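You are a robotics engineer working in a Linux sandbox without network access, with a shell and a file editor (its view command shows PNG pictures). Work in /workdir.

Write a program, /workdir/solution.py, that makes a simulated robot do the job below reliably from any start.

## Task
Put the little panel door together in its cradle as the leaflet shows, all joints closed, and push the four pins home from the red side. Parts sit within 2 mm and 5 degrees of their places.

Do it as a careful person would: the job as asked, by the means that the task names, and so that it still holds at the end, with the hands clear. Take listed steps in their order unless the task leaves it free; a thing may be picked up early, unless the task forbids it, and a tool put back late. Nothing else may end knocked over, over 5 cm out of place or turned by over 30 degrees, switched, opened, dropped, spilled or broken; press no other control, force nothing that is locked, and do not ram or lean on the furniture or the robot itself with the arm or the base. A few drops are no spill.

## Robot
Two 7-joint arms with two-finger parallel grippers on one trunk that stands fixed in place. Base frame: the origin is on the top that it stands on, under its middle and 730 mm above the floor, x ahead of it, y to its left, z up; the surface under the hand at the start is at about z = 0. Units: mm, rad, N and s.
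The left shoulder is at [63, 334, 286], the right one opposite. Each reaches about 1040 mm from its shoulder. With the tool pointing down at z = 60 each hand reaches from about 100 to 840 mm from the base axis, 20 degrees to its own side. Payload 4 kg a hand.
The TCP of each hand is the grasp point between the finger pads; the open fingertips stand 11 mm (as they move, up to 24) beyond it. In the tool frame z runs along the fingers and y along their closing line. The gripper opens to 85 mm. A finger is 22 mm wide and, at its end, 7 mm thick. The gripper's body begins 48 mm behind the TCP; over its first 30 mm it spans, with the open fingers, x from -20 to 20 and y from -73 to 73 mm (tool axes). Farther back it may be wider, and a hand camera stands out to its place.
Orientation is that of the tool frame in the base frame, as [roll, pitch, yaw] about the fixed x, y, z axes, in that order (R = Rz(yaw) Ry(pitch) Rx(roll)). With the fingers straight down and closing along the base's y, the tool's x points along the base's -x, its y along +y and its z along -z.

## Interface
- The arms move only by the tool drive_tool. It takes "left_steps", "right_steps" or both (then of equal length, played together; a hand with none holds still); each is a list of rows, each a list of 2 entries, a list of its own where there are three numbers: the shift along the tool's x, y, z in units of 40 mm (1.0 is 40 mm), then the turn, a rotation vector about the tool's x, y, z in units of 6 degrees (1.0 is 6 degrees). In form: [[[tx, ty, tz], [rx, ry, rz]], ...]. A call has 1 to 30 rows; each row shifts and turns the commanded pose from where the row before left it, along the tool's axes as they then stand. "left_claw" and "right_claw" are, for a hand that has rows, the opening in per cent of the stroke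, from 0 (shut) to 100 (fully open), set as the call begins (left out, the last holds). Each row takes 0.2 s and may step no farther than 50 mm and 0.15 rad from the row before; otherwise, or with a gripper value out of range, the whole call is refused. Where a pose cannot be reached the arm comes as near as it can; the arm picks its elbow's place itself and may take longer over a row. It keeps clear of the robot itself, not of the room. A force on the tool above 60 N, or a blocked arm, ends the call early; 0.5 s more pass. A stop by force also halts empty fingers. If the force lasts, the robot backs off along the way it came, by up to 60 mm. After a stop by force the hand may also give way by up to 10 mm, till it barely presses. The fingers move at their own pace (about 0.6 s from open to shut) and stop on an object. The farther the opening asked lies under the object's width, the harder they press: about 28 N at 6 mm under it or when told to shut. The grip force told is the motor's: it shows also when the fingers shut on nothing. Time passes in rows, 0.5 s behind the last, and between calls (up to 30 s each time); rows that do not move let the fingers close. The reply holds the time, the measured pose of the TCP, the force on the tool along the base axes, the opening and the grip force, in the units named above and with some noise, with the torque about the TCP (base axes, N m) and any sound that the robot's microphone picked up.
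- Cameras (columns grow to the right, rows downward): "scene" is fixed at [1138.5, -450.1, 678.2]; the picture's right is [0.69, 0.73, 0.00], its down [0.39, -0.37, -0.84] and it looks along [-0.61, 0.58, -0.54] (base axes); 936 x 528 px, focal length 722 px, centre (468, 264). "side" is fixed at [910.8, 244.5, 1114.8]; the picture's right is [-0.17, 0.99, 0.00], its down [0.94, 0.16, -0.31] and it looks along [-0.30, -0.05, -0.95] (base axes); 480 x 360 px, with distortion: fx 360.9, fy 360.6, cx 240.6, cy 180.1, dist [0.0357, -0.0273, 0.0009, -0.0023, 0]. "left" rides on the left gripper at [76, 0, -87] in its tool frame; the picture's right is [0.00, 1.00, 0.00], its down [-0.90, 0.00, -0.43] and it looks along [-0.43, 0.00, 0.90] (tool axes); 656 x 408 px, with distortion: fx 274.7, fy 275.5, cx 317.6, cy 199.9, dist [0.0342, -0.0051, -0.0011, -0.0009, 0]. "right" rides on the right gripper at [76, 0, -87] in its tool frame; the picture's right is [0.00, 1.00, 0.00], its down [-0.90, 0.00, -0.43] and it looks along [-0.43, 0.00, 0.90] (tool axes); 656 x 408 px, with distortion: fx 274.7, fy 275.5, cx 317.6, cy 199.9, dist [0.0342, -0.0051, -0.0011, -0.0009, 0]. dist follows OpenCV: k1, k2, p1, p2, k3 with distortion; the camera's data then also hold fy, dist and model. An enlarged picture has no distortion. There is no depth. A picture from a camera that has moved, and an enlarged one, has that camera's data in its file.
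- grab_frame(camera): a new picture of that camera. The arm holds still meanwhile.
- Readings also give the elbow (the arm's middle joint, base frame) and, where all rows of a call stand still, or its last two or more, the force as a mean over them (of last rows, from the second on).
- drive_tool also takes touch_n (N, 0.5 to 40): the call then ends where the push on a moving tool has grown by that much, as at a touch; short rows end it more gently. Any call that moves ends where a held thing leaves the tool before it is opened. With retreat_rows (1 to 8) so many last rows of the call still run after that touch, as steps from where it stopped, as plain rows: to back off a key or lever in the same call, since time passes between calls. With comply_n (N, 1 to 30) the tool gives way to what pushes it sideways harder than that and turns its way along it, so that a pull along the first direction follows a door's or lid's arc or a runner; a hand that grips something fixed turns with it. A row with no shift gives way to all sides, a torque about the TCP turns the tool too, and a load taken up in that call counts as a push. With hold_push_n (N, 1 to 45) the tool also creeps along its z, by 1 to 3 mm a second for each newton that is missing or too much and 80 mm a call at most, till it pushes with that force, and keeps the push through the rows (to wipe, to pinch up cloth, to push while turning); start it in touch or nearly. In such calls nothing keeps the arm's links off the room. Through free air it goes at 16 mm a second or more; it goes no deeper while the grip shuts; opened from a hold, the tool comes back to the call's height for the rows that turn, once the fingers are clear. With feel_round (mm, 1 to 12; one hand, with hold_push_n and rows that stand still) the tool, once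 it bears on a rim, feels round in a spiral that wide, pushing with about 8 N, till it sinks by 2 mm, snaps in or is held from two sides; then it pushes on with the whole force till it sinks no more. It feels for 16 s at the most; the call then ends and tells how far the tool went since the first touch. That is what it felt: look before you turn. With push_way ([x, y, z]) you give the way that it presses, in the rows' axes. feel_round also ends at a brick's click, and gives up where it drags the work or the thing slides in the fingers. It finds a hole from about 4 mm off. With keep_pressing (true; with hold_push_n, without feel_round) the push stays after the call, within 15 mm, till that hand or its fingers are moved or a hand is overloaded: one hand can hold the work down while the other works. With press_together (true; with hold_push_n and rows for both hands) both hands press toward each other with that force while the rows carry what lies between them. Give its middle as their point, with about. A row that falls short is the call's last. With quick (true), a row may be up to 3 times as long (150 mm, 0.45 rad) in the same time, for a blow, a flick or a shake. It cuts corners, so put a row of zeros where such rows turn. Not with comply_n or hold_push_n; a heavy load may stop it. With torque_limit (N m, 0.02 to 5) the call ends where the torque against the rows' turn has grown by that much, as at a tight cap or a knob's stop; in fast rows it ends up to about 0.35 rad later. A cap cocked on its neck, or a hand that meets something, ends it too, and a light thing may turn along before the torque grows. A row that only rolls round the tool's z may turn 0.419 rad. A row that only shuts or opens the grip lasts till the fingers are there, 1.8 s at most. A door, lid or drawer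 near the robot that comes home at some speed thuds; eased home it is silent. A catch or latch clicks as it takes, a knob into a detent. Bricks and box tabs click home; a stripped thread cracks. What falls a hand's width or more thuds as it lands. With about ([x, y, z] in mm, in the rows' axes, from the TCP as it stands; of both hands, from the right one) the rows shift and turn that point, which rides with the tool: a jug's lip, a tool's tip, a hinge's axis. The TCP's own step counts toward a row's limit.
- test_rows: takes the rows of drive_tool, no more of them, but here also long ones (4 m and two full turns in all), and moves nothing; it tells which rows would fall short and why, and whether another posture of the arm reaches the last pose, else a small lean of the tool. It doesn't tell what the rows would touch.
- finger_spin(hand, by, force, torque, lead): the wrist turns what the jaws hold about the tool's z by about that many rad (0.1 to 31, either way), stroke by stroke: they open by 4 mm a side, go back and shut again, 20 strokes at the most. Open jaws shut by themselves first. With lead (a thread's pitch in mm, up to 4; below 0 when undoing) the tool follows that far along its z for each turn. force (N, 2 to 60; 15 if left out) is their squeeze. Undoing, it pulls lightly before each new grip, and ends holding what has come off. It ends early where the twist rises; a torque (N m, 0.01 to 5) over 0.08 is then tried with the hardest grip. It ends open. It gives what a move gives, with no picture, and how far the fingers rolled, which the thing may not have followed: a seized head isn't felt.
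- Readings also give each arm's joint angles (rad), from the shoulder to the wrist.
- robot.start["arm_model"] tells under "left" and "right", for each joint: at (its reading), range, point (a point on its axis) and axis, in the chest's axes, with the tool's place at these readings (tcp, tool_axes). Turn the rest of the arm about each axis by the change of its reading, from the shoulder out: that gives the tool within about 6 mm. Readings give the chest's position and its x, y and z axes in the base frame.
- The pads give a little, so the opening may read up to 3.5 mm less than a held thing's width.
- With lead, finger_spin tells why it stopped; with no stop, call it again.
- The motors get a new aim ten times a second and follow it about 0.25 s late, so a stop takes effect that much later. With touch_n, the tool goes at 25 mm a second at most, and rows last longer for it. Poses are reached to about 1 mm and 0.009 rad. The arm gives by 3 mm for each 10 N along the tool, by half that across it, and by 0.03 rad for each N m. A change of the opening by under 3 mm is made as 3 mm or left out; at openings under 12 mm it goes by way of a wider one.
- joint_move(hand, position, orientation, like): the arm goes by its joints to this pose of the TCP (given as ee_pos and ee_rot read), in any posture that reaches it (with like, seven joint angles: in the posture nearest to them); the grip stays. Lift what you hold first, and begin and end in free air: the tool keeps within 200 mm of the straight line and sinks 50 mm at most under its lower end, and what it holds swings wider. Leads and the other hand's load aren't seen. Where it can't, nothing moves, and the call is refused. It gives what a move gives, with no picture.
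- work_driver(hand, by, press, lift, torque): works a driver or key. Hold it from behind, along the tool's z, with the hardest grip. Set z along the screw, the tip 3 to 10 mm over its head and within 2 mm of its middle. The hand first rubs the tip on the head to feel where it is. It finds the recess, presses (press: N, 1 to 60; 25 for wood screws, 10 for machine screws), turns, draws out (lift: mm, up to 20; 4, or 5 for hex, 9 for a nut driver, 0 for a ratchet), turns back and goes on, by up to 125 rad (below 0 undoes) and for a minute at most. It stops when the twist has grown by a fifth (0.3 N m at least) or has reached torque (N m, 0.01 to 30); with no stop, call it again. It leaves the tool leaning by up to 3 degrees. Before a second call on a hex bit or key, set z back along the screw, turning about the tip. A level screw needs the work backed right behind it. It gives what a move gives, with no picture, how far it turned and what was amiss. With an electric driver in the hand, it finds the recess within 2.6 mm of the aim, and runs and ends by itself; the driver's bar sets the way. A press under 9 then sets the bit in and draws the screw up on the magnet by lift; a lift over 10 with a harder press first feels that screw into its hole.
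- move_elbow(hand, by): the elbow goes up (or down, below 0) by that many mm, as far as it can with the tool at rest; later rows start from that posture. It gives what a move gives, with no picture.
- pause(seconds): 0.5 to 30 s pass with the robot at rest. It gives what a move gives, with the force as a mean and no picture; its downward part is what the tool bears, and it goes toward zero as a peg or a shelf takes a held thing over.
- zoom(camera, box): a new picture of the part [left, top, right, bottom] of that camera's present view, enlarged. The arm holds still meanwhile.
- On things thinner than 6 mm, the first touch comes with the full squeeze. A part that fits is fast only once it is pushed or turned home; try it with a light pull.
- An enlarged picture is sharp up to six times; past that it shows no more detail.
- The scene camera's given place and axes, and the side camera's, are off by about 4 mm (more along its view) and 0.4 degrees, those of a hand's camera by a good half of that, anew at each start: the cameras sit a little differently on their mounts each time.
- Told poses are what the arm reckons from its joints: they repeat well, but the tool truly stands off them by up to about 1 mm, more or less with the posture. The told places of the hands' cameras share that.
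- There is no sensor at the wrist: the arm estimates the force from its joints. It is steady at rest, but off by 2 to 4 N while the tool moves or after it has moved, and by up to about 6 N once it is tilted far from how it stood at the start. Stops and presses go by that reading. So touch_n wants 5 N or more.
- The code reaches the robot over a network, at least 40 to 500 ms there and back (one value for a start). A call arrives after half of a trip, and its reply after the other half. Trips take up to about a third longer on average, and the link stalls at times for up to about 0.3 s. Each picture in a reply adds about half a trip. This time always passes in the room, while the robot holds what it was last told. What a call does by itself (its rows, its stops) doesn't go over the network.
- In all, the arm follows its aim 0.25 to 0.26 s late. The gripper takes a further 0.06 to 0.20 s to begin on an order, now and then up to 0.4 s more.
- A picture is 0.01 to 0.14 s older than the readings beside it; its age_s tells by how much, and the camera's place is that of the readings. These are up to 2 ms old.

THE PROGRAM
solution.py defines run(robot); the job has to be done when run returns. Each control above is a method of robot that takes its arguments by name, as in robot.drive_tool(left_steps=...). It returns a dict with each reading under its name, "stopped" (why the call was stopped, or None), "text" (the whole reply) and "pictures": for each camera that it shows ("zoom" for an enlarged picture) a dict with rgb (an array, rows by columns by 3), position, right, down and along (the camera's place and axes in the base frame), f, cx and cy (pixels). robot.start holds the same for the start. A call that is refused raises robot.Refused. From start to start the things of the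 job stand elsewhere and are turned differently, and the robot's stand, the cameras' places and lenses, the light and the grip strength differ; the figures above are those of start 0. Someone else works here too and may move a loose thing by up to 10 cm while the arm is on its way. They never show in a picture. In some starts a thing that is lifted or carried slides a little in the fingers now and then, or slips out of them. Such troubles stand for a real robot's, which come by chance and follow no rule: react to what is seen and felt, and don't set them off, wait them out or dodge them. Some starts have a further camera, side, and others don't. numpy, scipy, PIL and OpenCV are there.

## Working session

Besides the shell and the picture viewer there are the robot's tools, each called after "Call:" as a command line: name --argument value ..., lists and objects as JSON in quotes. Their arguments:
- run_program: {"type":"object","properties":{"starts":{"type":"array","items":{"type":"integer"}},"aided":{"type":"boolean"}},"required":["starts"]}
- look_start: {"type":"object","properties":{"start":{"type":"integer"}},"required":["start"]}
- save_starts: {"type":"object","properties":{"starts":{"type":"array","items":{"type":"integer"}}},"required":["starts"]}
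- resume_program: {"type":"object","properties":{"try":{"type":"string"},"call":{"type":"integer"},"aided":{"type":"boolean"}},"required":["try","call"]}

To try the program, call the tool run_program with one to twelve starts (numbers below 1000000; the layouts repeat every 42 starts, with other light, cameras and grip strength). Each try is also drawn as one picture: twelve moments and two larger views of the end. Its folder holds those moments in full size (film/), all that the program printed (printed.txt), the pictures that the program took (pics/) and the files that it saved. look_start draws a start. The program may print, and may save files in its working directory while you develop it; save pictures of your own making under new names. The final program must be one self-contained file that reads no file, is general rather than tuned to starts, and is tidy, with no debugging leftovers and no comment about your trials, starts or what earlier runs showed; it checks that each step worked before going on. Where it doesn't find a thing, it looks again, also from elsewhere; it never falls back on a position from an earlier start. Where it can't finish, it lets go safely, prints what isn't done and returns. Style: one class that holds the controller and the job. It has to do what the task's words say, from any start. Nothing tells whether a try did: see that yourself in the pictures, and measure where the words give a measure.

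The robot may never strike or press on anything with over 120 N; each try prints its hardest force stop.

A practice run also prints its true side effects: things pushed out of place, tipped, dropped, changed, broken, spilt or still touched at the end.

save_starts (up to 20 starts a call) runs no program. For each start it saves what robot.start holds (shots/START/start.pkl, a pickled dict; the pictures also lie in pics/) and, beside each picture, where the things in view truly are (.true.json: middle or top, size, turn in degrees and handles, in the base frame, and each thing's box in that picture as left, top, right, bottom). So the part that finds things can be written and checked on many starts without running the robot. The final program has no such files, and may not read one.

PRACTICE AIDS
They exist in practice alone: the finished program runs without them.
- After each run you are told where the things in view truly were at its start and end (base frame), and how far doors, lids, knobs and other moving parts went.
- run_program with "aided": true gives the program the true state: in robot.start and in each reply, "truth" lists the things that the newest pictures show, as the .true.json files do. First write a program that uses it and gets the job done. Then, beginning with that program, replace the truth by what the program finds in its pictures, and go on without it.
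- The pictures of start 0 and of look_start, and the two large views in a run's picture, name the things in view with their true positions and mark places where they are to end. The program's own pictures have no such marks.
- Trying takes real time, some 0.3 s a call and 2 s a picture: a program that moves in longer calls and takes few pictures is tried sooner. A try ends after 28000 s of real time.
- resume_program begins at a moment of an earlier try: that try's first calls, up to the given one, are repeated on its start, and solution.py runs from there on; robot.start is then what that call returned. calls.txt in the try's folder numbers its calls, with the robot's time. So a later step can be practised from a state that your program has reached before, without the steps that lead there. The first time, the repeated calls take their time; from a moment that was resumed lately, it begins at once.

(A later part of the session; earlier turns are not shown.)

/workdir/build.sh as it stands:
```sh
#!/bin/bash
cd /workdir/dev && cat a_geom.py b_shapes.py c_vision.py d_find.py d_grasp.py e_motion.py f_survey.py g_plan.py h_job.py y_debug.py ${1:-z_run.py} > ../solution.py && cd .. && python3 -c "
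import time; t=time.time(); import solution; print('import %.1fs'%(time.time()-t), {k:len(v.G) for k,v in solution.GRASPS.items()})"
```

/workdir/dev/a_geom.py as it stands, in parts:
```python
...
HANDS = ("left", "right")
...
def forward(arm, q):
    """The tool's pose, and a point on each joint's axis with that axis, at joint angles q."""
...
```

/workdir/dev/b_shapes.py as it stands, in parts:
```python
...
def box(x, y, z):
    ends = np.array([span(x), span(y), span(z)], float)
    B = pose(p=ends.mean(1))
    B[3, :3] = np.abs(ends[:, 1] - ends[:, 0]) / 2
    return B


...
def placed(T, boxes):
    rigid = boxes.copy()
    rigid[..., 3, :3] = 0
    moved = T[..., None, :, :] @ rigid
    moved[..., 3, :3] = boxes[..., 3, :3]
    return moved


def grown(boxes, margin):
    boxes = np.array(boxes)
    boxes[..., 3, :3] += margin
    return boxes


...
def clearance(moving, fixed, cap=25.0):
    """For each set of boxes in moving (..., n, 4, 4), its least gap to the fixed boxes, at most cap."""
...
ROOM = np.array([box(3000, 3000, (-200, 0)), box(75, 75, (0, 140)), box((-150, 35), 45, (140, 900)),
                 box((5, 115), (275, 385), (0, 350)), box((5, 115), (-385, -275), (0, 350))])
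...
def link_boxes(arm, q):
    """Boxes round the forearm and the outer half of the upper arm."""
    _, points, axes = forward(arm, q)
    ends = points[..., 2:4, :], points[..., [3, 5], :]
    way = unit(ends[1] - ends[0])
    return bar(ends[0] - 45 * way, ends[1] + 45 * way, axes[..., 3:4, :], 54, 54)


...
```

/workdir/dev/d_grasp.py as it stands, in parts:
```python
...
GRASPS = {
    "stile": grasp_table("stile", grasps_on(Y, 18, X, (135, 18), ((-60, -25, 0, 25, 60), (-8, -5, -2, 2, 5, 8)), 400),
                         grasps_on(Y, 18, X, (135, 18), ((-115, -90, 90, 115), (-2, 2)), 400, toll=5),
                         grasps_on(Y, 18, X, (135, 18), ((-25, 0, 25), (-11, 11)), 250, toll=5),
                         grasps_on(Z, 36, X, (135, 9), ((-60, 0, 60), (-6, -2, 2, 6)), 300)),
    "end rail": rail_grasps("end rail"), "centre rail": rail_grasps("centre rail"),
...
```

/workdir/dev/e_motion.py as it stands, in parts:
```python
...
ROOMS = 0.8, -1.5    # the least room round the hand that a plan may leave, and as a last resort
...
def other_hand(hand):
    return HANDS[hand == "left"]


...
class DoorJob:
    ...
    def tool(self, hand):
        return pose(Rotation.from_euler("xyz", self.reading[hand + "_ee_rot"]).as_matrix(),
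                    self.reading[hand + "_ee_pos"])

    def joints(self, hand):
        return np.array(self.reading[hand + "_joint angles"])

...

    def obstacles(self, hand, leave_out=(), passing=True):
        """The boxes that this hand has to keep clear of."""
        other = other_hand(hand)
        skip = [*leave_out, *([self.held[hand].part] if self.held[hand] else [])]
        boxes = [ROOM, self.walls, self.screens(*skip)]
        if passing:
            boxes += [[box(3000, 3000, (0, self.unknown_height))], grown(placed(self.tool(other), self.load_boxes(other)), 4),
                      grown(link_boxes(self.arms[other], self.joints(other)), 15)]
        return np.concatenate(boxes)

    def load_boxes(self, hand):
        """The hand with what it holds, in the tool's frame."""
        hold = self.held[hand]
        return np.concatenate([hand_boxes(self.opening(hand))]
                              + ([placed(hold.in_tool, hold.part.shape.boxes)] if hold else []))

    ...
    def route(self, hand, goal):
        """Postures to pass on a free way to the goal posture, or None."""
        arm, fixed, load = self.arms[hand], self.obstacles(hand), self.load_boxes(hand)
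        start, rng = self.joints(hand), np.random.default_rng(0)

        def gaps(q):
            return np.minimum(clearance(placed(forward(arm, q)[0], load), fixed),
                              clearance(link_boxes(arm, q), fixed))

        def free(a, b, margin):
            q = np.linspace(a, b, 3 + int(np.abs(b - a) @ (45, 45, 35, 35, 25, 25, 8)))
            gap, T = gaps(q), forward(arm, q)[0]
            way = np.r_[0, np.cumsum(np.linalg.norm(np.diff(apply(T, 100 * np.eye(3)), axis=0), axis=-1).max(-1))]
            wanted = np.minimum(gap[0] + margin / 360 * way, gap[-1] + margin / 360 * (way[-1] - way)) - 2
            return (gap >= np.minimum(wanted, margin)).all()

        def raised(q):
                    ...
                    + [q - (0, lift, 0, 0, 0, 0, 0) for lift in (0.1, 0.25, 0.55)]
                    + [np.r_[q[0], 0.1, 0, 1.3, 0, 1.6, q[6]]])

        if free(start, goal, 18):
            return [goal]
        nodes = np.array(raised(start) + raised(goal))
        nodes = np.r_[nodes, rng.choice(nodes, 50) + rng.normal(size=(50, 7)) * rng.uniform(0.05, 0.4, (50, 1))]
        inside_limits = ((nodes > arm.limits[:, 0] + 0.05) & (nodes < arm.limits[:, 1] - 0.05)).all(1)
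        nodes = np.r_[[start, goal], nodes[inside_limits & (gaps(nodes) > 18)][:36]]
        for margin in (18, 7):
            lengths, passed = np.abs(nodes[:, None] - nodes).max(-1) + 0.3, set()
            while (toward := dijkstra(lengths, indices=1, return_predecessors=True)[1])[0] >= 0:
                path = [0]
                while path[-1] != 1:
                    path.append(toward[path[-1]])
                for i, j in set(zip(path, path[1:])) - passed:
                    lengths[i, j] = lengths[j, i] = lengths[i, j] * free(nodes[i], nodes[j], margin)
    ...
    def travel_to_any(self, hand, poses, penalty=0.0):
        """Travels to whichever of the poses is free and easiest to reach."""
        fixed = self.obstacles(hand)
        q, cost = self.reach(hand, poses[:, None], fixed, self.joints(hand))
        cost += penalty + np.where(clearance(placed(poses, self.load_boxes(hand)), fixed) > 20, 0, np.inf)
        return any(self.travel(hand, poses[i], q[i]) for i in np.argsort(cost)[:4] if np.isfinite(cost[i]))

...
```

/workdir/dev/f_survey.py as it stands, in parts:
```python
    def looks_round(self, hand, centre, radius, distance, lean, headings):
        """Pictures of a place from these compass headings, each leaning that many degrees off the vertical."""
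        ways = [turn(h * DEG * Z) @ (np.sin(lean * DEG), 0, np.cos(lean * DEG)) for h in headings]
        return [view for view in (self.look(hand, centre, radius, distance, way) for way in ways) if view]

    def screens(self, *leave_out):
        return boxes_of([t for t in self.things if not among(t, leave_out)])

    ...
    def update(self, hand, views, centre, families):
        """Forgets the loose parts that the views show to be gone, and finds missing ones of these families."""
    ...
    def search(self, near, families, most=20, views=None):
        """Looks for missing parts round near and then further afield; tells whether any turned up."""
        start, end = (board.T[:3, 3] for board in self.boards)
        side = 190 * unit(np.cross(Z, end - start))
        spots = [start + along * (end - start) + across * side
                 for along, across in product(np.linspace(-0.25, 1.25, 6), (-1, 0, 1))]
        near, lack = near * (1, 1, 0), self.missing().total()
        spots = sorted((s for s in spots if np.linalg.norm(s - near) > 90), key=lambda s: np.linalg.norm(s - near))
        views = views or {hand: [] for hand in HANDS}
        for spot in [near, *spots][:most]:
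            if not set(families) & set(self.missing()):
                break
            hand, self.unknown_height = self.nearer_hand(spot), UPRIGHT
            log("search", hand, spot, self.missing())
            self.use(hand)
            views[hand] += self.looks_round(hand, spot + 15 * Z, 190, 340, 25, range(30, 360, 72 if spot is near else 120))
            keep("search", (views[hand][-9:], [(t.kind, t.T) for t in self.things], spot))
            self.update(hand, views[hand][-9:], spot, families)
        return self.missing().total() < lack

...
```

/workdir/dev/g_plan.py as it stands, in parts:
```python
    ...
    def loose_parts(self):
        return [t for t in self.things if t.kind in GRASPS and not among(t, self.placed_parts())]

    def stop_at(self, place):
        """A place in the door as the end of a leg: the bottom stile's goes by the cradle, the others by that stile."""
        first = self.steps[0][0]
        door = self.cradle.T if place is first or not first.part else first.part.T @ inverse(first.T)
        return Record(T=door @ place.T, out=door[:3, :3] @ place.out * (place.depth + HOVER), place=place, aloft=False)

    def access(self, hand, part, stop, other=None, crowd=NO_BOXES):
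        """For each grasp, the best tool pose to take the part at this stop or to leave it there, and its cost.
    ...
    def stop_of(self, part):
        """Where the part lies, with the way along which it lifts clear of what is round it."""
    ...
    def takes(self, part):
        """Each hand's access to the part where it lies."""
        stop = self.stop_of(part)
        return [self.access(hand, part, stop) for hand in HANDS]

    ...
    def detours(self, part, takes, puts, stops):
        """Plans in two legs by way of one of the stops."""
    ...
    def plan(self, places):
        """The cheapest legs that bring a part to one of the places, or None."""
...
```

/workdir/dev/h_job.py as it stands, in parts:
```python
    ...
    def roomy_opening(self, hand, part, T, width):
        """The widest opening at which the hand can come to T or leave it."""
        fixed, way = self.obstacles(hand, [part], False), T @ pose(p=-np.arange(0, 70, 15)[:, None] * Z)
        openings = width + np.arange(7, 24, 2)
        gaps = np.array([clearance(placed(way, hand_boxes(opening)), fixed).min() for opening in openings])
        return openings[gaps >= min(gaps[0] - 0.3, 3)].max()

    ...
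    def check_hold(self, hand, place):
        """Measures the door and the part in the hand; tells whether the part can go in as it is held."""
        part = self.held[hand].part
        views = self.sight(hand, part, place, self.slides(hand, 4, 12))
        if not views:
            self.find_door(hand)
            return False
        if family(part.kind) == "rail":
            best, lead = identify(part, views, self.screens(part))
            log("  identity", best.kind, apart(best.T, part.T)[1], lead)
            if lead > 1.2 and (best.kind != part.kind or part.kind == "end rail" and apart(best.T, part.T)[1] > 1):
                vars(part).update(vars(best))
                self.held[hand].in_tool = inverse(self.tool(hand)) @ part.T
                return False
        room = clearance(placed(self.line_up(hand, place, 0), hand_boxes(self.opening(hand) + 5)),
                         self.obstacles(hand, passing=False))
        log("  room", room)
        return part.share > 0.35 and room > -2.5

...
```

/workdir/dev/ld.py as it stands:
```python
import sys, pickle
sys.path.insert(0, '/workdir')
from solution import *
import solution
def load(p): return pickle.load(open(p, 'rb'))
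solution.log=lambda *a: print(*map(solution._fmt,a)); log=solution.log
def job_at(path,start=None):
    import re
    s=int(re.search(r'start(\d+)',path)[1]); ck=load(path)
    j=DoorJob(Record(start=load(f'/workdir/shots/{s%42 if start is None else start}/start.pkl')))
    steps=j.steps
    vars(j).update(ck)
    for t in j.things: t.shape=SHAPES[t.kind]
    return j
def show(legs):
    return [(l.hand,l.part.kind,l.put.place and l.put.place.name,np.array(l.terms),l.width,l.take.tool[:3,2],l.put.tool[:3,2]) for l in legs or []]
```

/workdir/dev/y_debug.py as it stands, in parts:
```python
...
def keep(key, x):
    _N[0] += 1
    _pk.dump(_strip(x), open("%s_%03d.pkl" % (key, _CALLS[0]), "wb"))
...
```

```bash
cd /workdir && python3 - <<'EOF'
s = open('dev/e_motion.py').read()
def sub(old, new):
    global s
    assert old in s, old
    s = s.replace(old, new, 1)
sub('''        arm, fixed, load = self.arms[hand], self.obstacles(hand), self.load_boxes(hand)
        start, rng = self.joints(hand), np.random.default_rng(0)

        def gaps(q):
            return np.minimum(clearance(placed(forward(arm, q)[0], load), fixed),
                              clearance(link_boxes(arm, q), fixed))
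''', '''        arm, load, groups = self.arms[hand], self.load_boxes(hand), (self.obstacles(hand), self.traffic(hand))
        start, rng = self.joints(hand), np.random.default_rng(0)

        def gaps(q):
            moving = placed(forward(arm, q)[0], load), link_boxes(arm, q)
            return np.stack([clearance(boxes, fixed) for boxes, fixed in product(moving, groups)], -1)
''')
sub('''axis=-1).max(-1))]
            wanted''', '''axis=-1).max(-1))][:, None]
            wanted''')
sub("(gaps(nodes) > 18)]", "(gaps(nodes) > 18).all(1)]")
a, b = s.index("    def obstacles("), s.index("    def load_boxes(")
s = s[:a] + '''    def obstacles(self, hand, *leave_out):
        """The boxes of the room and of the known things, but for those left out and what the hand holds."""
        held = [self.held[hand].part] if self.held[hand] else []
        return np.concatenate([ROOM, self.walls, self.screens(*leave_out, *held)])

    def traffic(self, hand):
        """What a travelling hand keeps clear of besides: the other arm, and things that have not been found."""
        other = other_hand(hand)
        return np.concatenate([[box(3000, 3000, (0, self.unknown_height))],
                               grown(placed(self.tool(other), self.load_boxes(other)), 4),
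                               grown(link_boxes(self.arms[other], self.joints(other)), 15)])

''' + s[b:]
sub('''        fixed = self.obstacles(hand)
        q, cost''', '''        fixed = np.concatenate([self.obstacles(hand), self.traffic(hand)])
        q, cost''')
open('dev/e_motion.py', 'w').write(s)
s = open('dev/g_plan.py').read()
sub("self.obstacles(hand, [part], False)", "self.obstacles(hand, part)")
open('dev/g_plan.py', 'w').write(s)
s = open('dev/h_job.py').read()
sub("self.obstacles(hand, [part], False)", "self.obstacles(hand, part)")
sub("self.obstacles(hand, passing=False)", "self.obstacles(hand)")
open('dev/h_job.py', 'w').write(s)
s = open('dev/f_survey.py').read()
sub('''            views[hand] += self.looks_round(hand, spot + 15 * Z, 190, 340, 25, range(30, 360, 72 if spot is near else 120))
            keep("search", (views[hand][-9:], [(t.kind, t.T) for t in self.things], spot))
            self.update(hand, views[hand][-9:], spot, families)
''', '''            more = self.looks_round(hand, spot + 15 * Z, 190, 340, 25, range(30, 360, 72 if spot is near else 120))
            views[hand] = (views[hand] + more)[-9:]
            keep("search", (views[hand], [(t.kind, t.T) for t in self.things], spot))
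            self.update(hand, views[hand], spot, families)
''')
open('dev/f_survey.py', 'w').write(s)
EOF
grep -n "obstacles(" dev/[e-h]_*.py | cut -c1-150; ./build.sh; ls runs/018_start14/ck* runs/018_start8/ck* runs/018_start5/ck* | tr '\n' ' '
cat > dev/w3.py <<'EOF'
from ld import *
import sys,time
for ck in sys.argv[1:]:
  j=job_at('/workdir/runs/%s.pkl'%ck); print(ck)
  for st in j.steps:
    pl=[p for p in st if not p.part]
    if pl: break
  for walls in (j.walls, j.walls[1:]):
   j.walls=walls
   for j.least_room in ROOMS:
    for part in j.loose_parts():
      if any(part.kind==p.kind for p in pl):
        tk=j.takes(part); print('  walls',len(walls),j.least_room,part.kind,part.T[:3,3],[(np.isfinite(t.total).sum(),round(t.total.min(),1)) for t in tk], 'puts',[[np.isfinite(j.access(h,part,j.stop_at(p)).total).sum() for h in HANDS] for p in pl if p.kind==part.kind])
   t=time.time(); print(pl[0].name, show(j.plan(pl)), round(time.time()-t))
EOF
cd dev; python3 w3.py 018_start14/ck_161 018_start8/ck_186 2>&1 | cut -c1-400
```

```text
dev/e_motion.py:86:    def obstacles(self, hand, *leave_out):
dev/e_motion.py:122:        arm, load, groups = self.arms[hand], self.load_boxes(hand), (self.obstacles(hand), self.traffic(hand))
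dev/e_motion.py:187:        fixed = np.concatenate([self.obstacles(hand), self.traffic(hand)])
dev/g_plan.py:25:        fixed = np.concatenate([self.obstacles(hand, part), crowd])
dev/h_job.py:110:        fixed, way = self.obstacles(hand, part), T @ pose(p=-np.arange(0, 70, 15)[:, None] * Z)
dev/h_job.py:260:                         self.obstacles(hand))
import 2.4s {'stile': 756, 'end rail': 1168, 'centre rail': 584, 'panel': 104, 'pin': 712}
runs/018_start14/ck_128.pkl runs/018_start14/ck_161.pkl runs/018_start14/ck_220.pkl runs/018_start14/ck_81.pkl runs/018_start5/ck_109.pkl runs/018_start5/ck_164.pkl runs/018_start5/ck_222.pkl runs/018_start5/ck_243.pkl runs/018_start5/ck_262.pkl runs/018_start5/ck_282.pkl runs/018_start5/ck_301.pkl runs/018_start5/ck_320.pkl runs/018_start5/ck_339.pkl runs/018_start5/ck_359.pkl runs/018_start5/ck_378.pkl runs/018_start5/ck_397.pkl runs/018_start5/ck_416.pkl runs/018_start5/ck_435.pkl runs/018_start5/ck_454.pkl runs/018_start5/ck_473.pkl runs/018_start5/ck_492.pkl runs/018_start5/ck_512.pkl runs/018_start5/ck_531.pkl runs/018_start5/ck_78.pkl runs/018_start8/ck_119.pkl runs/018_start8/ck_153.pkl runs/018_start8/ck_186.pkl runs/018_start8/ck_205.pkl runs/018_start8/ck_222.pkl runs/018_start8/ck_239.pkl runs/018_start8/ck_256.pkl runs/018_start8/ck_273.pkl runs/018_start8/ck_290.pkl runs/018_start8/ck_307.pkl runs/018_start8/ck_324.pkl runs/018_start8/ck_342.pkl runs/018_start8/ck_360.pkl runs/018_start8/ck_378.pkl runs/018_start8/ck_395.pkl runs/018_start8/ck_412.pkl runs/018_start8/ck_429.pkl runs/018_start8/ck_447.pkl runs/018_start8/ck_75.pkl 018_start14/ck_161
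  walls 3 0.8 end rail [347.96 640.94  14.23] [(281, 0.3), (0, inf)] puts [[355, 386], [372, 0]]
  walls 3 0.8 end rail [712.76 577.73  18.  ] [(8, 9.2), (0, inf)] puts [[355, 386], [372, 0]]
  walls 3 -1.5 end rail [347.96 640.94  14.23] [(302, 0.3), (0, inf)] puts [[356, 389], [374, 0]]
  walls 3 -1.5 end rail [712.76 577.73  18.  ] [(14, 9.2), (0, inf)] puts [[356, 389], [374, 0]]
first end rail [] 9
  walls 2 0.8 end rail [347.96 640.94  14.23] [(281, 0.3), (0, inf)] puts [[355, 386], [372, 0]]
  walls 2 0.8 end rail [712.76 577.73  18.  ] [(8, 9.2), (0, inf)] puts [[355, 386], [372, 0]]
  walls 2 -1.5 end rail [347.96 640.94  14.23] [(302, 0.3), (0, inf)] puts [[356, 389], [374, 0]]
  walls 2 -1.5 end rail [712.76 577.73  18.  ] [(14, 9.2), (0, inf)] puts [[356, 389], [374, 0]]
first end rail [] 9
018_start8/ck_186
  walls 3 0.8 end rail [849.93 345.11  17.6 ] [(0, inf), (0, inf)] puts [[347, 235]]
  walls 3 -1.5 end rail [849.93 345.11  17.6 ] [(0, inf), (0, inf)] puts [[350, 237]]
first end rail [] 0
  walls 2 0.8 end rail [849.93 345.11  17.6 ] [(0, inf), (0, inf)] puts [[347, 235]]
  walls 2 -1.5 end rail [849.93 345.11  17.6 ] [(0, inf), (0, inf)] puts [[350, 237]]
first end rail [] 0
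```

```bash
cd /workdir/dev && cat > w4.py <<'EOF'
from ld import *
j=job_at('/workdir/runs/018_start14/ck_161.pkl')
pl=[p for p in j.steps[1] if not p.part]; j.least_room=0.8
for part in j.loose_parts():
  if part.kind=='end rail':
    print(part.T, j.stop_of(part).snag)
    tk=j.takes(part)
    print([np.isfinite(tk[0].total+j.access('left',part,j.stop_at(p),tk[0]).cost).sum() for p in pl])
    rests=list(j.rests(part)); print(len(rests))
    puts=[j.access(h,part,j.stop_at(p)) for h,p in product(HANDS,pl)]
    rows=[]
    for st in rests:
        a=j.access('left',part,st,tk[0]); rows.append((tuple(np.round(st.T[:3,3]).astype(int)),np.isfinite(a.cost).sum(),[np.isfinite(j.access(p.hand,part,st,p).cost).sum() for p in puts]))
    for r in rows[::4]: print(r)
    print(sorted(sum(l.cost for l in legs) for legs in j.detours(part,tk[:1],puts,rests))[:5])
    break
EOF
python3 w4.py 2>&1 | cut -c1-200
```

```text
[[ -0.26   0.08  -0.96 347.96]
 [  0.97   0.01  -0.26 640.94]
 [ -0.01  -1.    -0.08  14.23]
 [  0.     0.     0.     1.  ]] 0
[0, 0]
36
((510, 66, 18), 123, [0, 0, 0, 0])
((489, 47, 27), 0, [0, 0, 0, 0])
((510, 66, 27), 0, [0, 7, 15, 0])
((489, 47, 27), 0, [15, 27, 23, 0])
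((562, 567, 27), 0, [0, 0, 0, 0])
((582, 570, 27), 0, [0, 0, 0, 0])
((536, 604, 27), 0, [0, 0, 0, 0])
((418, 586, 27), 0, [15, 32, 0, 0])
((593, 632, 27), 0, [0, 7, 0, 0])
[inf, inf, inf, inf, inf]
```

```bash
cd /workdir/dev && cat > w4.py <<'EOF'
from ld import *
j=job_at('/workdir/runs/018_start14/ck_161.pkl')
pl=[p for p in j.steps[1] if not p.part]; j.least_room=0.8
part=[p for p in j.loose_parts() if p.kind=='end rail'][0]
tb=GRASPS['end rail']
def summ(ok): 
    return sorted(Counter((int(w),tuple(np.round(G[:3,2],1)+0.)) for G,w in zip(tb.G[ok],tb.width[ok]) if w==36).items())
tk=j.takes(part)[0]; print('take',summ(np.isfinite(tk.cost)))
for h,p in product(HANDS,pl): print(h,p.name,j.stop_at(p).T[:3,3],summ(np.isfinite(j.access(h,part,j.stop_at(p)).cost)))
print([(t.kind,t.T[:3,3]) for t in j.things if t.kind in('leaflet','cradle','panel')])
EOF
python3 w4.py 2>&1 | cut -c1-900; grep PLAN ../runs/014_start14/log.txt | cut -c1-200 | head -8
```

```text
take [((36, (0.0, -1.0, -0.3)), 56), ((36, (0.0, -1.0, 0.0)), 56), ((36, (0.0, -1.0, 0.3)), 54), ((36, (0.0, -0.9, -0.5)), 42), ((36, (0.0, -0.9, 0.5)), 18), ((36, (0.0, -0.7, -0.7)), 13)]
left first end rail [509.84 162.7  133.42] [((36, (0.0, -0.7, -0.7)), 28), ((36, (0.0, -0.5, -0.9)), 58), ((36, (0.0, -0.3, -1.0)), 26), ((36, (0.0, -0.3, 1.0)), 26), ((36, (0.0, 0.0, 1.0)), 20)]
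left second end rail [509.48 396.7  133.93] [((36, (0.0, -0.5, 0.9)), 58), ((36, (0.0, -0.3, -1.0)), 26), ((36, (0.0, -0.3, 1.0)), 26), ((36, (0.0, 0.0, 1.0)), 20)]
right first end rail [509.84 162.7  133.42] [((36, (0.0, -0.9, -0.5)), 4), ((36, (0.0, -0.7, -0.7)), 65), ((36, (0.0, -0.5, -0.9)), 58), ((36, (0.0, -0.3, -1.0)), 26)]
right second end rail [509.48 396.7  133.93] []
[('cradle', array([509.7 , 280.44,  -1.48])), ('leaflet', array([257.87, 245.68,  -0.5 ])), ('panel', array([549.13, 686.33,  77.51])), ('panel', array([654.62, 621.25,  77.65]))]
83 PLAN bottom stile ((right None [1.4 0.0 0.0] 18 [-0.3 0.0 -1.0] [0.3 1.0 -0.0]) (left bottom stile [1.8 0.1 2.8] 18 [0.0 -1.0 0.0] [-0.0 0.0 -1.0])) 0.80 186.70
137 PLAN centre rail ((left centre rail [0.5 2.3 1.3] 36 [-0.3 -0.6 -0.7] [0.5 -0.0 -0.9])) 0.80 293.40
168 PLAN first end rail ((left None [0.1 0.2 0.7] 36 [0.1 0.0 -1.0] [-0.0 0.0 -1.0]) (left first end rail [0.1 2.9 0.4] 36 [0.8 0.4 -0.5] [0.5 0.0 -0.9])) 0.80 337.40
219 PLAN second end rail ((left None [3.0 5.9 0.3] 36 [0.1 -0.2 -1.0] [-0.2 -0.1 -1.0]) (left second end rail [0.1 2.9 1.0] 36 [0.8 0.4 -0.5] [0.5 -0.0 -0.9])) 0.80 437.50
272 PLAN second end rail ((left second end rail [1.4 1.5 1.1] 36 [0.8 0.4 -0.5] [0.5 -0.0 -0.9])) 0.80 547.30
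307 PLAN second end rail ((left second end rail [1.4 2.2 1.1] 36 [0.8 0.4 -0.5] [0.5 -0.0 -0.9])) 0.80 619.90
343 PLAN first panel ((left first panel [0.0 0.0 0.0] 13.80 [-0.0 -0.0 -1.0] [-0.0 -0.0 -1.0])) 0.80 677.10
368 PLAN second panel ((left second panel [0.0 0.0 0.0] 13.80 [-0.0 -0.0 -1.0] [-0.0 -0.0 -1.0])) 0.80 728.20
```

```bash
cd /workdir && for s in 5 22; do echo "== $s"; grep -E "PLAN|FAILED|DRAG|SLIP|RETRY|PRESS|found|gone|STOPPED|door found|END|closed|hover" runs/018_start$s/log.txt | awk '$1>'$([ $s = 5 ] && echo 215 || echo 100) | cut -c1-210 | sed -E 's/st\[.*//' | awk '!/DRAG.*inf/' | head -$([ $s = 5 ] && echo 12 || echo 62); done
```

```text
== 5
235 found centre rail [663.3 402.5 14.7] 0.79 465.32 0.79
243 PLAN centre rail () -1.50 453.20
254 found centre rail [663.3 402.7 14.8] 0.79 465.64 0.78
262 PLAN centre rail () -1.50 500.40
273 found centre rail [663.4 402.6 14.9] 0.79 465.80 0.77
282 PLAN centre rail () -1.50 548.50
293 found centre rail [663.4 402.6 15.0] 0.78 465.99 0.78
301 PLAN centre rail () -1.50 596.20
312 found centre rail [663.3 402.6 14.9] 0.79 464.95 0.78
320 PLAN centre rail () -1.50 645.30
331 found centre rail [663.4 402.6 15.2] 0.79 466.27 0.82
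339 PLAN centre rail () -1.50 694.60
== 22
105 PLAN centre rail ((left None [2.0 5.4 0.3] 36.00 [0.0 -0.3 -1.0] [-0.2 0.2 -1.0]) (left first end rail [0.9 1.6 0.1] 36.00 [0.4 -0.4 -0.9] [-0.5 -0.7 -0.5])) 0.80 244.30
109 hover end rail [-0.0 0.2 0.3][-0.0 -0.0 -0.2] 0.84 104.38 0.88
112 hover end rail [-0.1 0.1 -0.1][-0.1 -0.0 0.0] 0.85 99.22 0.76
117 closed [-0.0 -0.1 -0.7][-0.2 -0.5 0.0] 36.00 [0.5 1.1 0.3]
119 REFUSED joint_move it found no way there; nothing moved
132 hover end rail [-0.6 0.2 1.8][-0.2 -0.3 -0.3] 0.88 118.99 0.86
135 hover end rail [0.1 0.5 0.1][0.1 0.2 -0.0] 0.90 117.48 0.81
140 closed [0.1 0.4 1.0][-0.0 -0.2 -0.1] 36.00 [1.2 1.5 0.3]
172 found end rail [643.6 169.7 28.9] 0.77 388.18 0.75
178 found centre rail [710.9 222.7 39.5] 0.72 526.51 0.86
186 PLAN centre rail () -1.50 422.10
186 PLAN centre rail ((left centre rail [8.0 16.2 0.1] 19.70 [0.5 0.1 -0.8] [0.4 0.5 -0.7])) -1.50 422.10
190 hover centre rail [-0.2 -1.1 0.6][0.3 -0.6 -0.4] 0.80 92.90 0.94
193 hover centre rail [0.3 0.2 0.2][0.0 -0.3 0.0] 0.73 83.53 0.83
199 closed [-1.6 0.6 2.1][-0.2 0.3 0.8] 19.50 [-0.5 0.7 -0.5]
211 RETRY centre rail
220 RETRY centre rail
229 RETRY centre rail
238 RETRY centre rail
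247 RETRY centre rail
256 RETRY centre rail
259 FAILED centre rail
259 PLAN centre rail ((left centre rail [0.0 0.0 0.9] 19.70 [0.5 0.6 -0.7] [-0.5 -0.6 -0.7])) 0.80 533.50
281 DRAG end rail [-100.0 0.0 0.0] 0.00
299 found end rail [547.4 169.3 28.6] 0.83 472.09 0.83
303 PLAN second end rail () -1.50 633.00
303 DRAG end rail [40.0 0.0 0.0] 0.00
322 found end rail [585.5 167.8 28.4] 0.77 437.09 0.76
327 PLAN second end rail () -1.50 699.70
327 DRAG end rail [-40.0 0.0 0.0] 0.00
345 found end rail [548.9 168.9 28.6] 0.84 471.01 0.80
349 PLAN second end rail () -1.50 763.90
349 DRAG end rail [40.0 0.0 0.0] 0.00
368 found end rail [587.9 167.5 28.5] 0.76 439.42 0.73
373 PLAN second end rail () -1.50 831.30
373 DRAG end rail [-40.0 0.0 0.0] 0.00
391 found end rail [551.4 168.8 28.7] 0.84 470.64 0.81
395 PLAN second end rail () -1.50 896.40
395 DRAG end rail [40.0 0.0 0.0] 0.00
414 found end rail [592.2 166.5 28.3] 0.80 445.63 0.77
419 PLAN second end rail () -1.50 963.60
419 DRAG end rail [-40.0 0.0 0.0] 0.00
437 found end rail [554.6 167.4 28.6] 0.84 470.57 0.75
441 PLAN second end rail () -1.50 1028.00
441 DRAG end rail [40.0 0.0 0.0] 0.00
459 found end rail [595.4 166.6 28.2] 0.82 463.85 0.76
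463 PLAN second end rail () -1.50 1088.30
463 DRAG end rail [-40.0 0.0 0.0] 0.00
480 found end rail [558.9 166.8 28.5] 0.83 469.91 0.80
484 PLAN second end rail () -1.50 1151.40
484 DRAG end rail [-37.6 13.7 0.0] 0.00
502 found end rail [524.2 180.0 28.3] 0.80 476.34 0.82
506 PLAN second end rail () -1.50 1212.10
506 DRAG end rail [37.6 -13.7 0.0] 0.00
523 found end rail [561.1 166.8 28.8] 0.82 461.85 0.76
527 PLAN second end rail () -1.50 1272.10
527 DRAG end rail [-37.6 13.7 0.0] 0.00
545 found end rail [526.7 178.7 28.2] 0.82 476.63 0.83
549 PLAN second end rail () -1.50 1333.60
549 DRAG end rail [37.6 -13.7 0.0] 0.00
566 found end rail [564.5 164.7 28.6] 0.84 468.24 0.79
570 PLAN second end rail () -1.50 1394.60
```

```bash
cd /workdir/dev && ls ../runs/018_start22/ck_* | head -8 | tr '\n' ' '; cat > w4.py <<'EOF'
from ld import *
j=job_at('/workdir/runs/018_start22/ck_303.pkl')
pl=[p for p in j.steps[1] if not p.part]; j.least_room=0.8
part=[p for p in j.loose_parts() if p.kind=='end rail'][0]
tb=GRASPS['end rail']; print(part.T[:3], j.arms['left'].hand)
def summ(ok): 
    return ' '.join('%d(%.1f,%.1f,%.1f):%d'%(k[0],*k[1],v) for k,v in sorted(Counter((int(w),tuple(np.round(G[:3,2],1)+0.)) for G,w in zip(tb.G[ok],tb.width[ok])).items()))
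for tk in j.takes(part): print('take',summ(np.isfinite(tk.cost)))
puts=[j.access(h,part,j.stop_at(p)) for h,p in product(HANDS,pl)]
for p in puts: print(p.hand,p.stop.T[:3,3],summ(np.isfinite(p.cost)), '\n  top150', summ(np.argsort(p.total)[:150]))
for st in j.rests(part):
    if st.T[2,0]*part.T[2,0]>0.9: 
        a=[j.access(h,part,st) for h in HANDS]
        print(st.T[:3,3],st.T[:3,2],[[np.isfinite(x.cost+p.cost).sum() for p in puts if p.hand==x.hand] for x in a])
EOF
python3 w4.py 2>&1 | cut -c1-900
```

```text
../runs/018_start22/ck_105.pkl ../runs/018_start22/ck_161.pkl ../runs/018_start22/ck_186.pkl ../runs/018_start22/ck_259.pkl ../runs/018_start22/ck_281.pkl ../runs/018_start22/ck_303.pkl ../runs/018_start22/ck_327.pkl ../runs/018_start22/ck_349.pkl [[  0.     0.01   1.   547.47]
 [  0.     1.    -0.01 168.57]
 [ -1.     0.     0.    28.24]] 309.50088208770944
take 18(0.7,0.0,0.7):5 18(0.9,0.0,0.5):18 18(1.0,0.0,0.0):21 18(1.0,0.0,0.3):42
take 18(0.7,0.0,0.7):9 18(0.9,0.0,0.5):18 18(1.0,0.0,0.0):21 18(1.0,0.0,0.3):42
left [586.76 -64.24 135.93] 18(-0.5,0.0,-0.9):13 18(-0.3,0.0,-1.0):18 18(0.0,0.0,1.0):7 36(0.0,-0.7,-0.7):36 36(0.0,-0.5,-0.9):48 36(0.0,-0.5,0.9):14 36(0.0,-0.3,-1.0):16 36(0.0,-0.3,1.0):6 36(0.0,0.0,1.0):10 
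  top150 18(-0.5,0.0,-0.9):11 18(-0.3,0.0,-1.0):17 18(0.0,0.0,1.0):4 36(0.0,-0.7,-0.7):28 36(0.0,-0.5,-0.9):46 36(0.0,-0.5,0.9):12 36(0.0,-0.3,-1.0):16 36(0.0,-0.3,1.0):6 36(0.0,0.0,1.0):10
right [586.76 -64.24 135.93] 18(-0.5,0.0,-0.9):13 18(-0.3,0.0,-1.0):18 18(0.0,0.0,1.0):16 18(0.3,0.0,1.0):18 19(0.0,0.0,1.0):12 19(0.0,0.3,1.0):8 19(0.0,0.5,0.9):8 19(0.0,0.7,0.7):6 19(0.0,0.9,0.5):6 19(0.0,1.0,0.0):6 36(0.0,-1.0,-0.3):20 36(0.0,-1.0,0.0):4 36(0.0,-0.9,-0.5):56 36(0.0,-0.7,-0.7):68 36(0.0,-0.5,-0.9):58 36(0.0,-0.3,-1.0):26 36(0.0,0.0,1.0):20 
  top150 18(-0.5,0.0,-0.9):4 18(-0.3,0.0,-1.0):10 18(0.0,0.0,1.0):8 36(0.0,-0.9,-0.5):2 36(0.0,-0.7,-0.7):40 36(0.0,-0.5,-0.9):50 36(0.0,-0.3,-1.0):22 36(0.0,0.0,1.0):14
[267.07 -90.66  27.14] [-0.71  0.7  -0.  ] [[0], [0]]
[224.5  -76.96  27.06] [-0.97  0.25 -0.  ] [[0], [5]]
[ 338.8  -188.92   27.37] [ 0.27 -0.96  0.  ] [[0], [0]]
[267.07 -90.66  27.14] [ 0.71 -0.7   0.  ] [[0], [0]]
[224.5  -76.96  27.06] [ 0.97 -0.25  0.  ] [[0], [5]]
[ 338.8  -188.92   27.37] [-0.27  0.96 -0.  ] [[0], [0]]
[582.43 167.32  28.84] [-0.95  0.33 -0.  ] [[0], [0]]
[653.97 176.4   28.88] [-0.98 -0.19 -0.  ] [[0], [0]]
[520.96 299.31  28.62] [-0.76 -0.65  0.  ] [[0], [0]]
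[599.56 208.64  28.8 ] [-0.33 -0.95  0.  ] [[0], [0]]
[595.53 152.21  28.87] [ 0.19 -0.98  0.  ] [[0], [0]]
[582.43 167.32  28.84] [ 0.95 -0.33  0.  ] [[0], [0]]
[653.97 176.4   28.88] [0.98 0.19 0.  ] [[0], [0]]
[520.96 299.31  28.62] [ 0.76  0.65 -0.  ] [[0], [0]]
[599.56 208.64  28.8 ] [ 0.33  0.95 -0.  ] [[0], [0]]
[595.53 152.21  28.87] [-0.19  0.98 -0.  ] [[0], [0]]
```

```bash
cd /workdir && grep DRAG runs/018_start5/log.txt | head -13 | cut -c1-80 | tr '\n' ';'; echo; for s in 7 10; do echo "== $s"; grep -E "PLAN|FAILED|DRAG|SLIP|RETRY|PRESS|found|gone|STOPPED|door found|END|TRUTH-OFF" runs/018_start$s/log.txt | awk '$1>'$([ $s = 7 ] && echo 440 || echo 75) | cut -c1-200 | sed -E 's/st\[.*//' | awk '!/DRAG.*inf/' | head -$([ $s = 7 ] && echo 26 || echo 44); done
```

```text
243 DRAG centre rail [40.0 0.0 0.0] inf;243 DRAG centre rail [37.6 13.7 0.0] inf;243 DRAG centre rail [30.6 25.7 0.0] inf;243 DRAG centre rail [37.6 -13.7 0.0] inf;243 DRAG centre rail [30.6 -25.7 0.0] inf;243 DRAG centre rail [65.8 23.9 0.0] inf;243 DRAG centre rail [53.6 45.0 0.0] inf;243 DRAG centre rail [70.0 0.0 0.0] inf;243 DRAG centre rail [53.6 -45.0 0.0] inf;243 DRAG centre rail [35.0 -60.6 0.0] inf;243 DRAG centre rail [35.0 60.6 0.0] inf;243 DRAG centre rail [65.8 -23.9 0.0] inf;262 DRAG centre rail [40.0 0.0 0.0] inf;
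== 7
450 STOPPED drive_tool stopped in row 5 (right hand): the held thing left the tool; the commanded pose is now the measured one
450 FAILED pin
450 SLIPPED pin [411.9 -85.0 50.0] 0.00
451 TRUTH-OFF drawbore pin [412.0 -86.0 16.0] 32.00 90 34.05
464 found pin [410.9 -85.5 16.3] 0.82 127.60 0.68
464 PLAN first lower pin ((right first lower pin [2.2 3.8 1.5] 15 [-0.2 0.4 -0.9] [0.6 0.5 -0.6])) 0.80 1043.10
502 PLAN first upper pin ((left None [2.1 2.9 2.2] 15 [0.5 -0.1 -0.9] [0.7 -0.5 -0.5]) (left first upper pin [0.3 0.6 0.4] 15 [-0.0 -0.0 -1.0] [-0.1 -0.3 -1.0])) 0.80 1113.70
541 STOPPED joint_move stopped (left hand): the held thing left the tool; the commanded pose is now the measured one
541 FAILED pin
541 SLIPPED pin [522.9 893.2 485.0] 0.00
542 TRUTH-OFF drawbore pin [670.0 1280.0 -722.0] 162.00 90 999
551 found pin [992.7 1255.7 41.7] 0.61 12.85 0.43
551 PLAN first upper pin ((right None [6.0 1.2 0.8] 52 [0.0 -0.0 -1.0] [-0.0 -0.0 -1.0]) (right second upper pin [0.3 0.6 0.3] 15 [-0.0 -0.0 -1.0] [0.2 1.0 -0.0])) 0.80 1263.40
630 found pin [576.8 318.7 48.5] 0.51 15.66 0.42
630 PLAN first upper pin () -1.50 1432.40
630 PLAN first upper pin ((left first upper pin [0.3 1.4 0.4] 15 [0.1 -0.2 -1.0] [-0.0 -0.3 -1.0])) 0.80 1432.40
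634 FAILED pin
696 found pin [533.2 211.0 46.2] 0.53 46.51 0.20
696 PLAN first upper pin ((left first upper pin [0.3 0.8 0.4] 15 [0.3 -0.0 -1.0] [-0.0 -0.3 -1.0])) 0.80 1616.00
710 FAILED pin
710 PLAN first upper pin ((right first upper pin [0.3 1.7 0.9] 15 [0.3 -0.0 -1.0] [0.1 0.5 -0.9])) 0.80 1645.40
726 FAILED pin
726 PLAN first upper pin ((left first upper pin [0.3 1.6 1.4] 15 [0.3 -0.0 -1.0] [-0.0 -0.3 -1.0])) 0.80 1684.80
742 FAILED pin
742 PLAN first upper pin ((right first upper pin [0.3 1.8 1.8] 15 [0.3 -0.0 -1.0] [0.1 0.5 -0.9])) 0.80 1727.90
758 FAILED pin
== 10
79 found centre rail [555.5 396.9 19.1] 0.76 454.88 0.80
85 PLAN bottom stile ((left bottom stile [1.8 0.0 2.8] 18 [0.0 0.0 -1.0] [0.0 -0.0 -1.0])) 0.80 222.10
98 STOPPED joint_move stopped (left hand): the held thing left the tool; the commanded pose is now the measured one
98 FAILED stile
98 SLIPPED stile [564.3 9.8 92.3] 0.00
99 TRUTH-OFF oak stile [559.0 -42.0 18.0] -174.00 90 69.77
112 found stile [559.3 -42.8 19.9] 0.82 817.12 0.88
116 PLAN bottom stile ((left None [0.6 0.0 0.2] 18 [0.0 0.0 -1.0] [0.0 -1.0 0.0]) (right bottom stile [2.4 0.1 2.8] 18 [0.0 1.0 -0.0] [0.0 -0.0 -1.0])) 0.80 289.60
168 PLAN centre rail ((left None [1.2 0.8 0.8] 36.00 [-0.0 -0.0 -1.0] [0.0 0.0 -1.0]) (left second end rail [0.3 1.7 0.8] 36.00 [0.2 0.1 -1.0] [0.7 -0.6 -0.3])) 0.80 380.90
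221 PLAN centre rail ((left None [0.1 1.0 0.7] 36.00 [0.0 -0.0 -1.0] [0.0 0.0 -1.0]) (left centre rail [0.5 4.0 0.1] 36.00 [0.9 -0.0 -0.5] [0.4 -0.3 -0.9])) 0.80 493.10
256 STOPPED drive_tool stopped in row 7 (left hand): the held thing left the tool; the commanded pose is now the measured one
256 FAILED centre rail
256 SLIPPED centre rail [512.0 -124.4 73.4] 0.00
257 TRUTH-OFF oak centre rail [526.0 -122.0 18.0] 90.00 90 57.15
270 found centre rail [527.0 -123.4 18.2] 0.73 591.00 0.78
274 PLAN centre rail ((left centre rail [0.5 3.0 0.1] 36.00 [0.9 0.0 -0.5] [0.4 -0.3 -0.9])) 0.80 612.40
309 PLAN first end rail ((right first end rail [8.2 4.3 2.3] 19.70 [0.1 0.5 -0.9] [-0.6 0.6 -0.5])) 0.80 674.10
326 REFUSED joint_move it found no way there; nothing moved
329 REFUSED joint_move it found no way there; nothing moved
331 REFUSED joint_move it found no way there; nothing moved
351 PLAN first panel ((left first panel [0.0 0.0 0.0] 13.80 [-0.0 -0.0 -1.0] [0.0 0.0 -1.0])) 0.80 754.70
383 PLAN second panel ((left second panel [0.0 0.0 0.0] 13.80 [-0.0 0.0 -1.0] [0.0 -0.0 -1.0])) 0.80 819.30
398 STOPPED joint_move stopped (left hand): the held thing left the tool; the commanded pose is now the measured one
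398 FAILED panel
398 SLIPPED panel [616.2 351.3 301.4] 0.00
399 TRUTH-OFF raised walnut panel [604.0 430.0 36.0] -37.00 81 277.11
423 found panel [577.3 524.8 80.6] 0.35 82.87 -0.46
423 PLAN second panel ((left second panel [0.0 0.0 0.0] 13.80 [0.0 -0.0 -1.0] [0.0 -0.0 -1.0])) 0.80 891.80
427 FAILED panel
461 found panel [576.8 526.9 77.9] 0.37 305.20 -0.53
461 PLAN second panel ((left second panel [0.0 0.0 0.0] 13.80 [-0.0 0.0 -1.0] [0.0 -0.0 -1.0])) 0.80 973.40
464 FAILED panel
496 found panel [577.1 527.0 79.2] 0.36 297.86 -0.55
496 PLAN second panel ((left second panel [0.0 0.0 0.0] 13.80 [-0.0 -0.0 -1.0] [0.0 -0.0 -1.0])) 0.80 1053.70
499 FAILED panel
531 found panel [577.2 525.1 79.1] 0.35 314.03 -0.56
531 PLAN second panel ((left second panel [0.0 0.0 0.0] 13.80 [-0.0 0.0 -1.0] [0.0 -0.0 -1.0])) 0.80 1134.50
534 FAILED panel
580 found panel [577.4 526.1 80.3] 0.37 142.73 -0.37
580 PLAN second panel ((left second panel [0.0 0.0 0.0] 13.80 [0.0 -0.0 -1.0] [0.0 -0.0 -1.0])) 0.80 1250.30
584 FAILED panel
630 found panel [577.3 525.1 80.5] 0.37 145.98 -0.37
630 PLAN second panel ((left second panel [0.0 0.0 0.0] 13.80 [0.0 -0.0 -1.0] [0.0 -0.0 -1.0])) 0.80 1365.90
634 FAILED panel
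```

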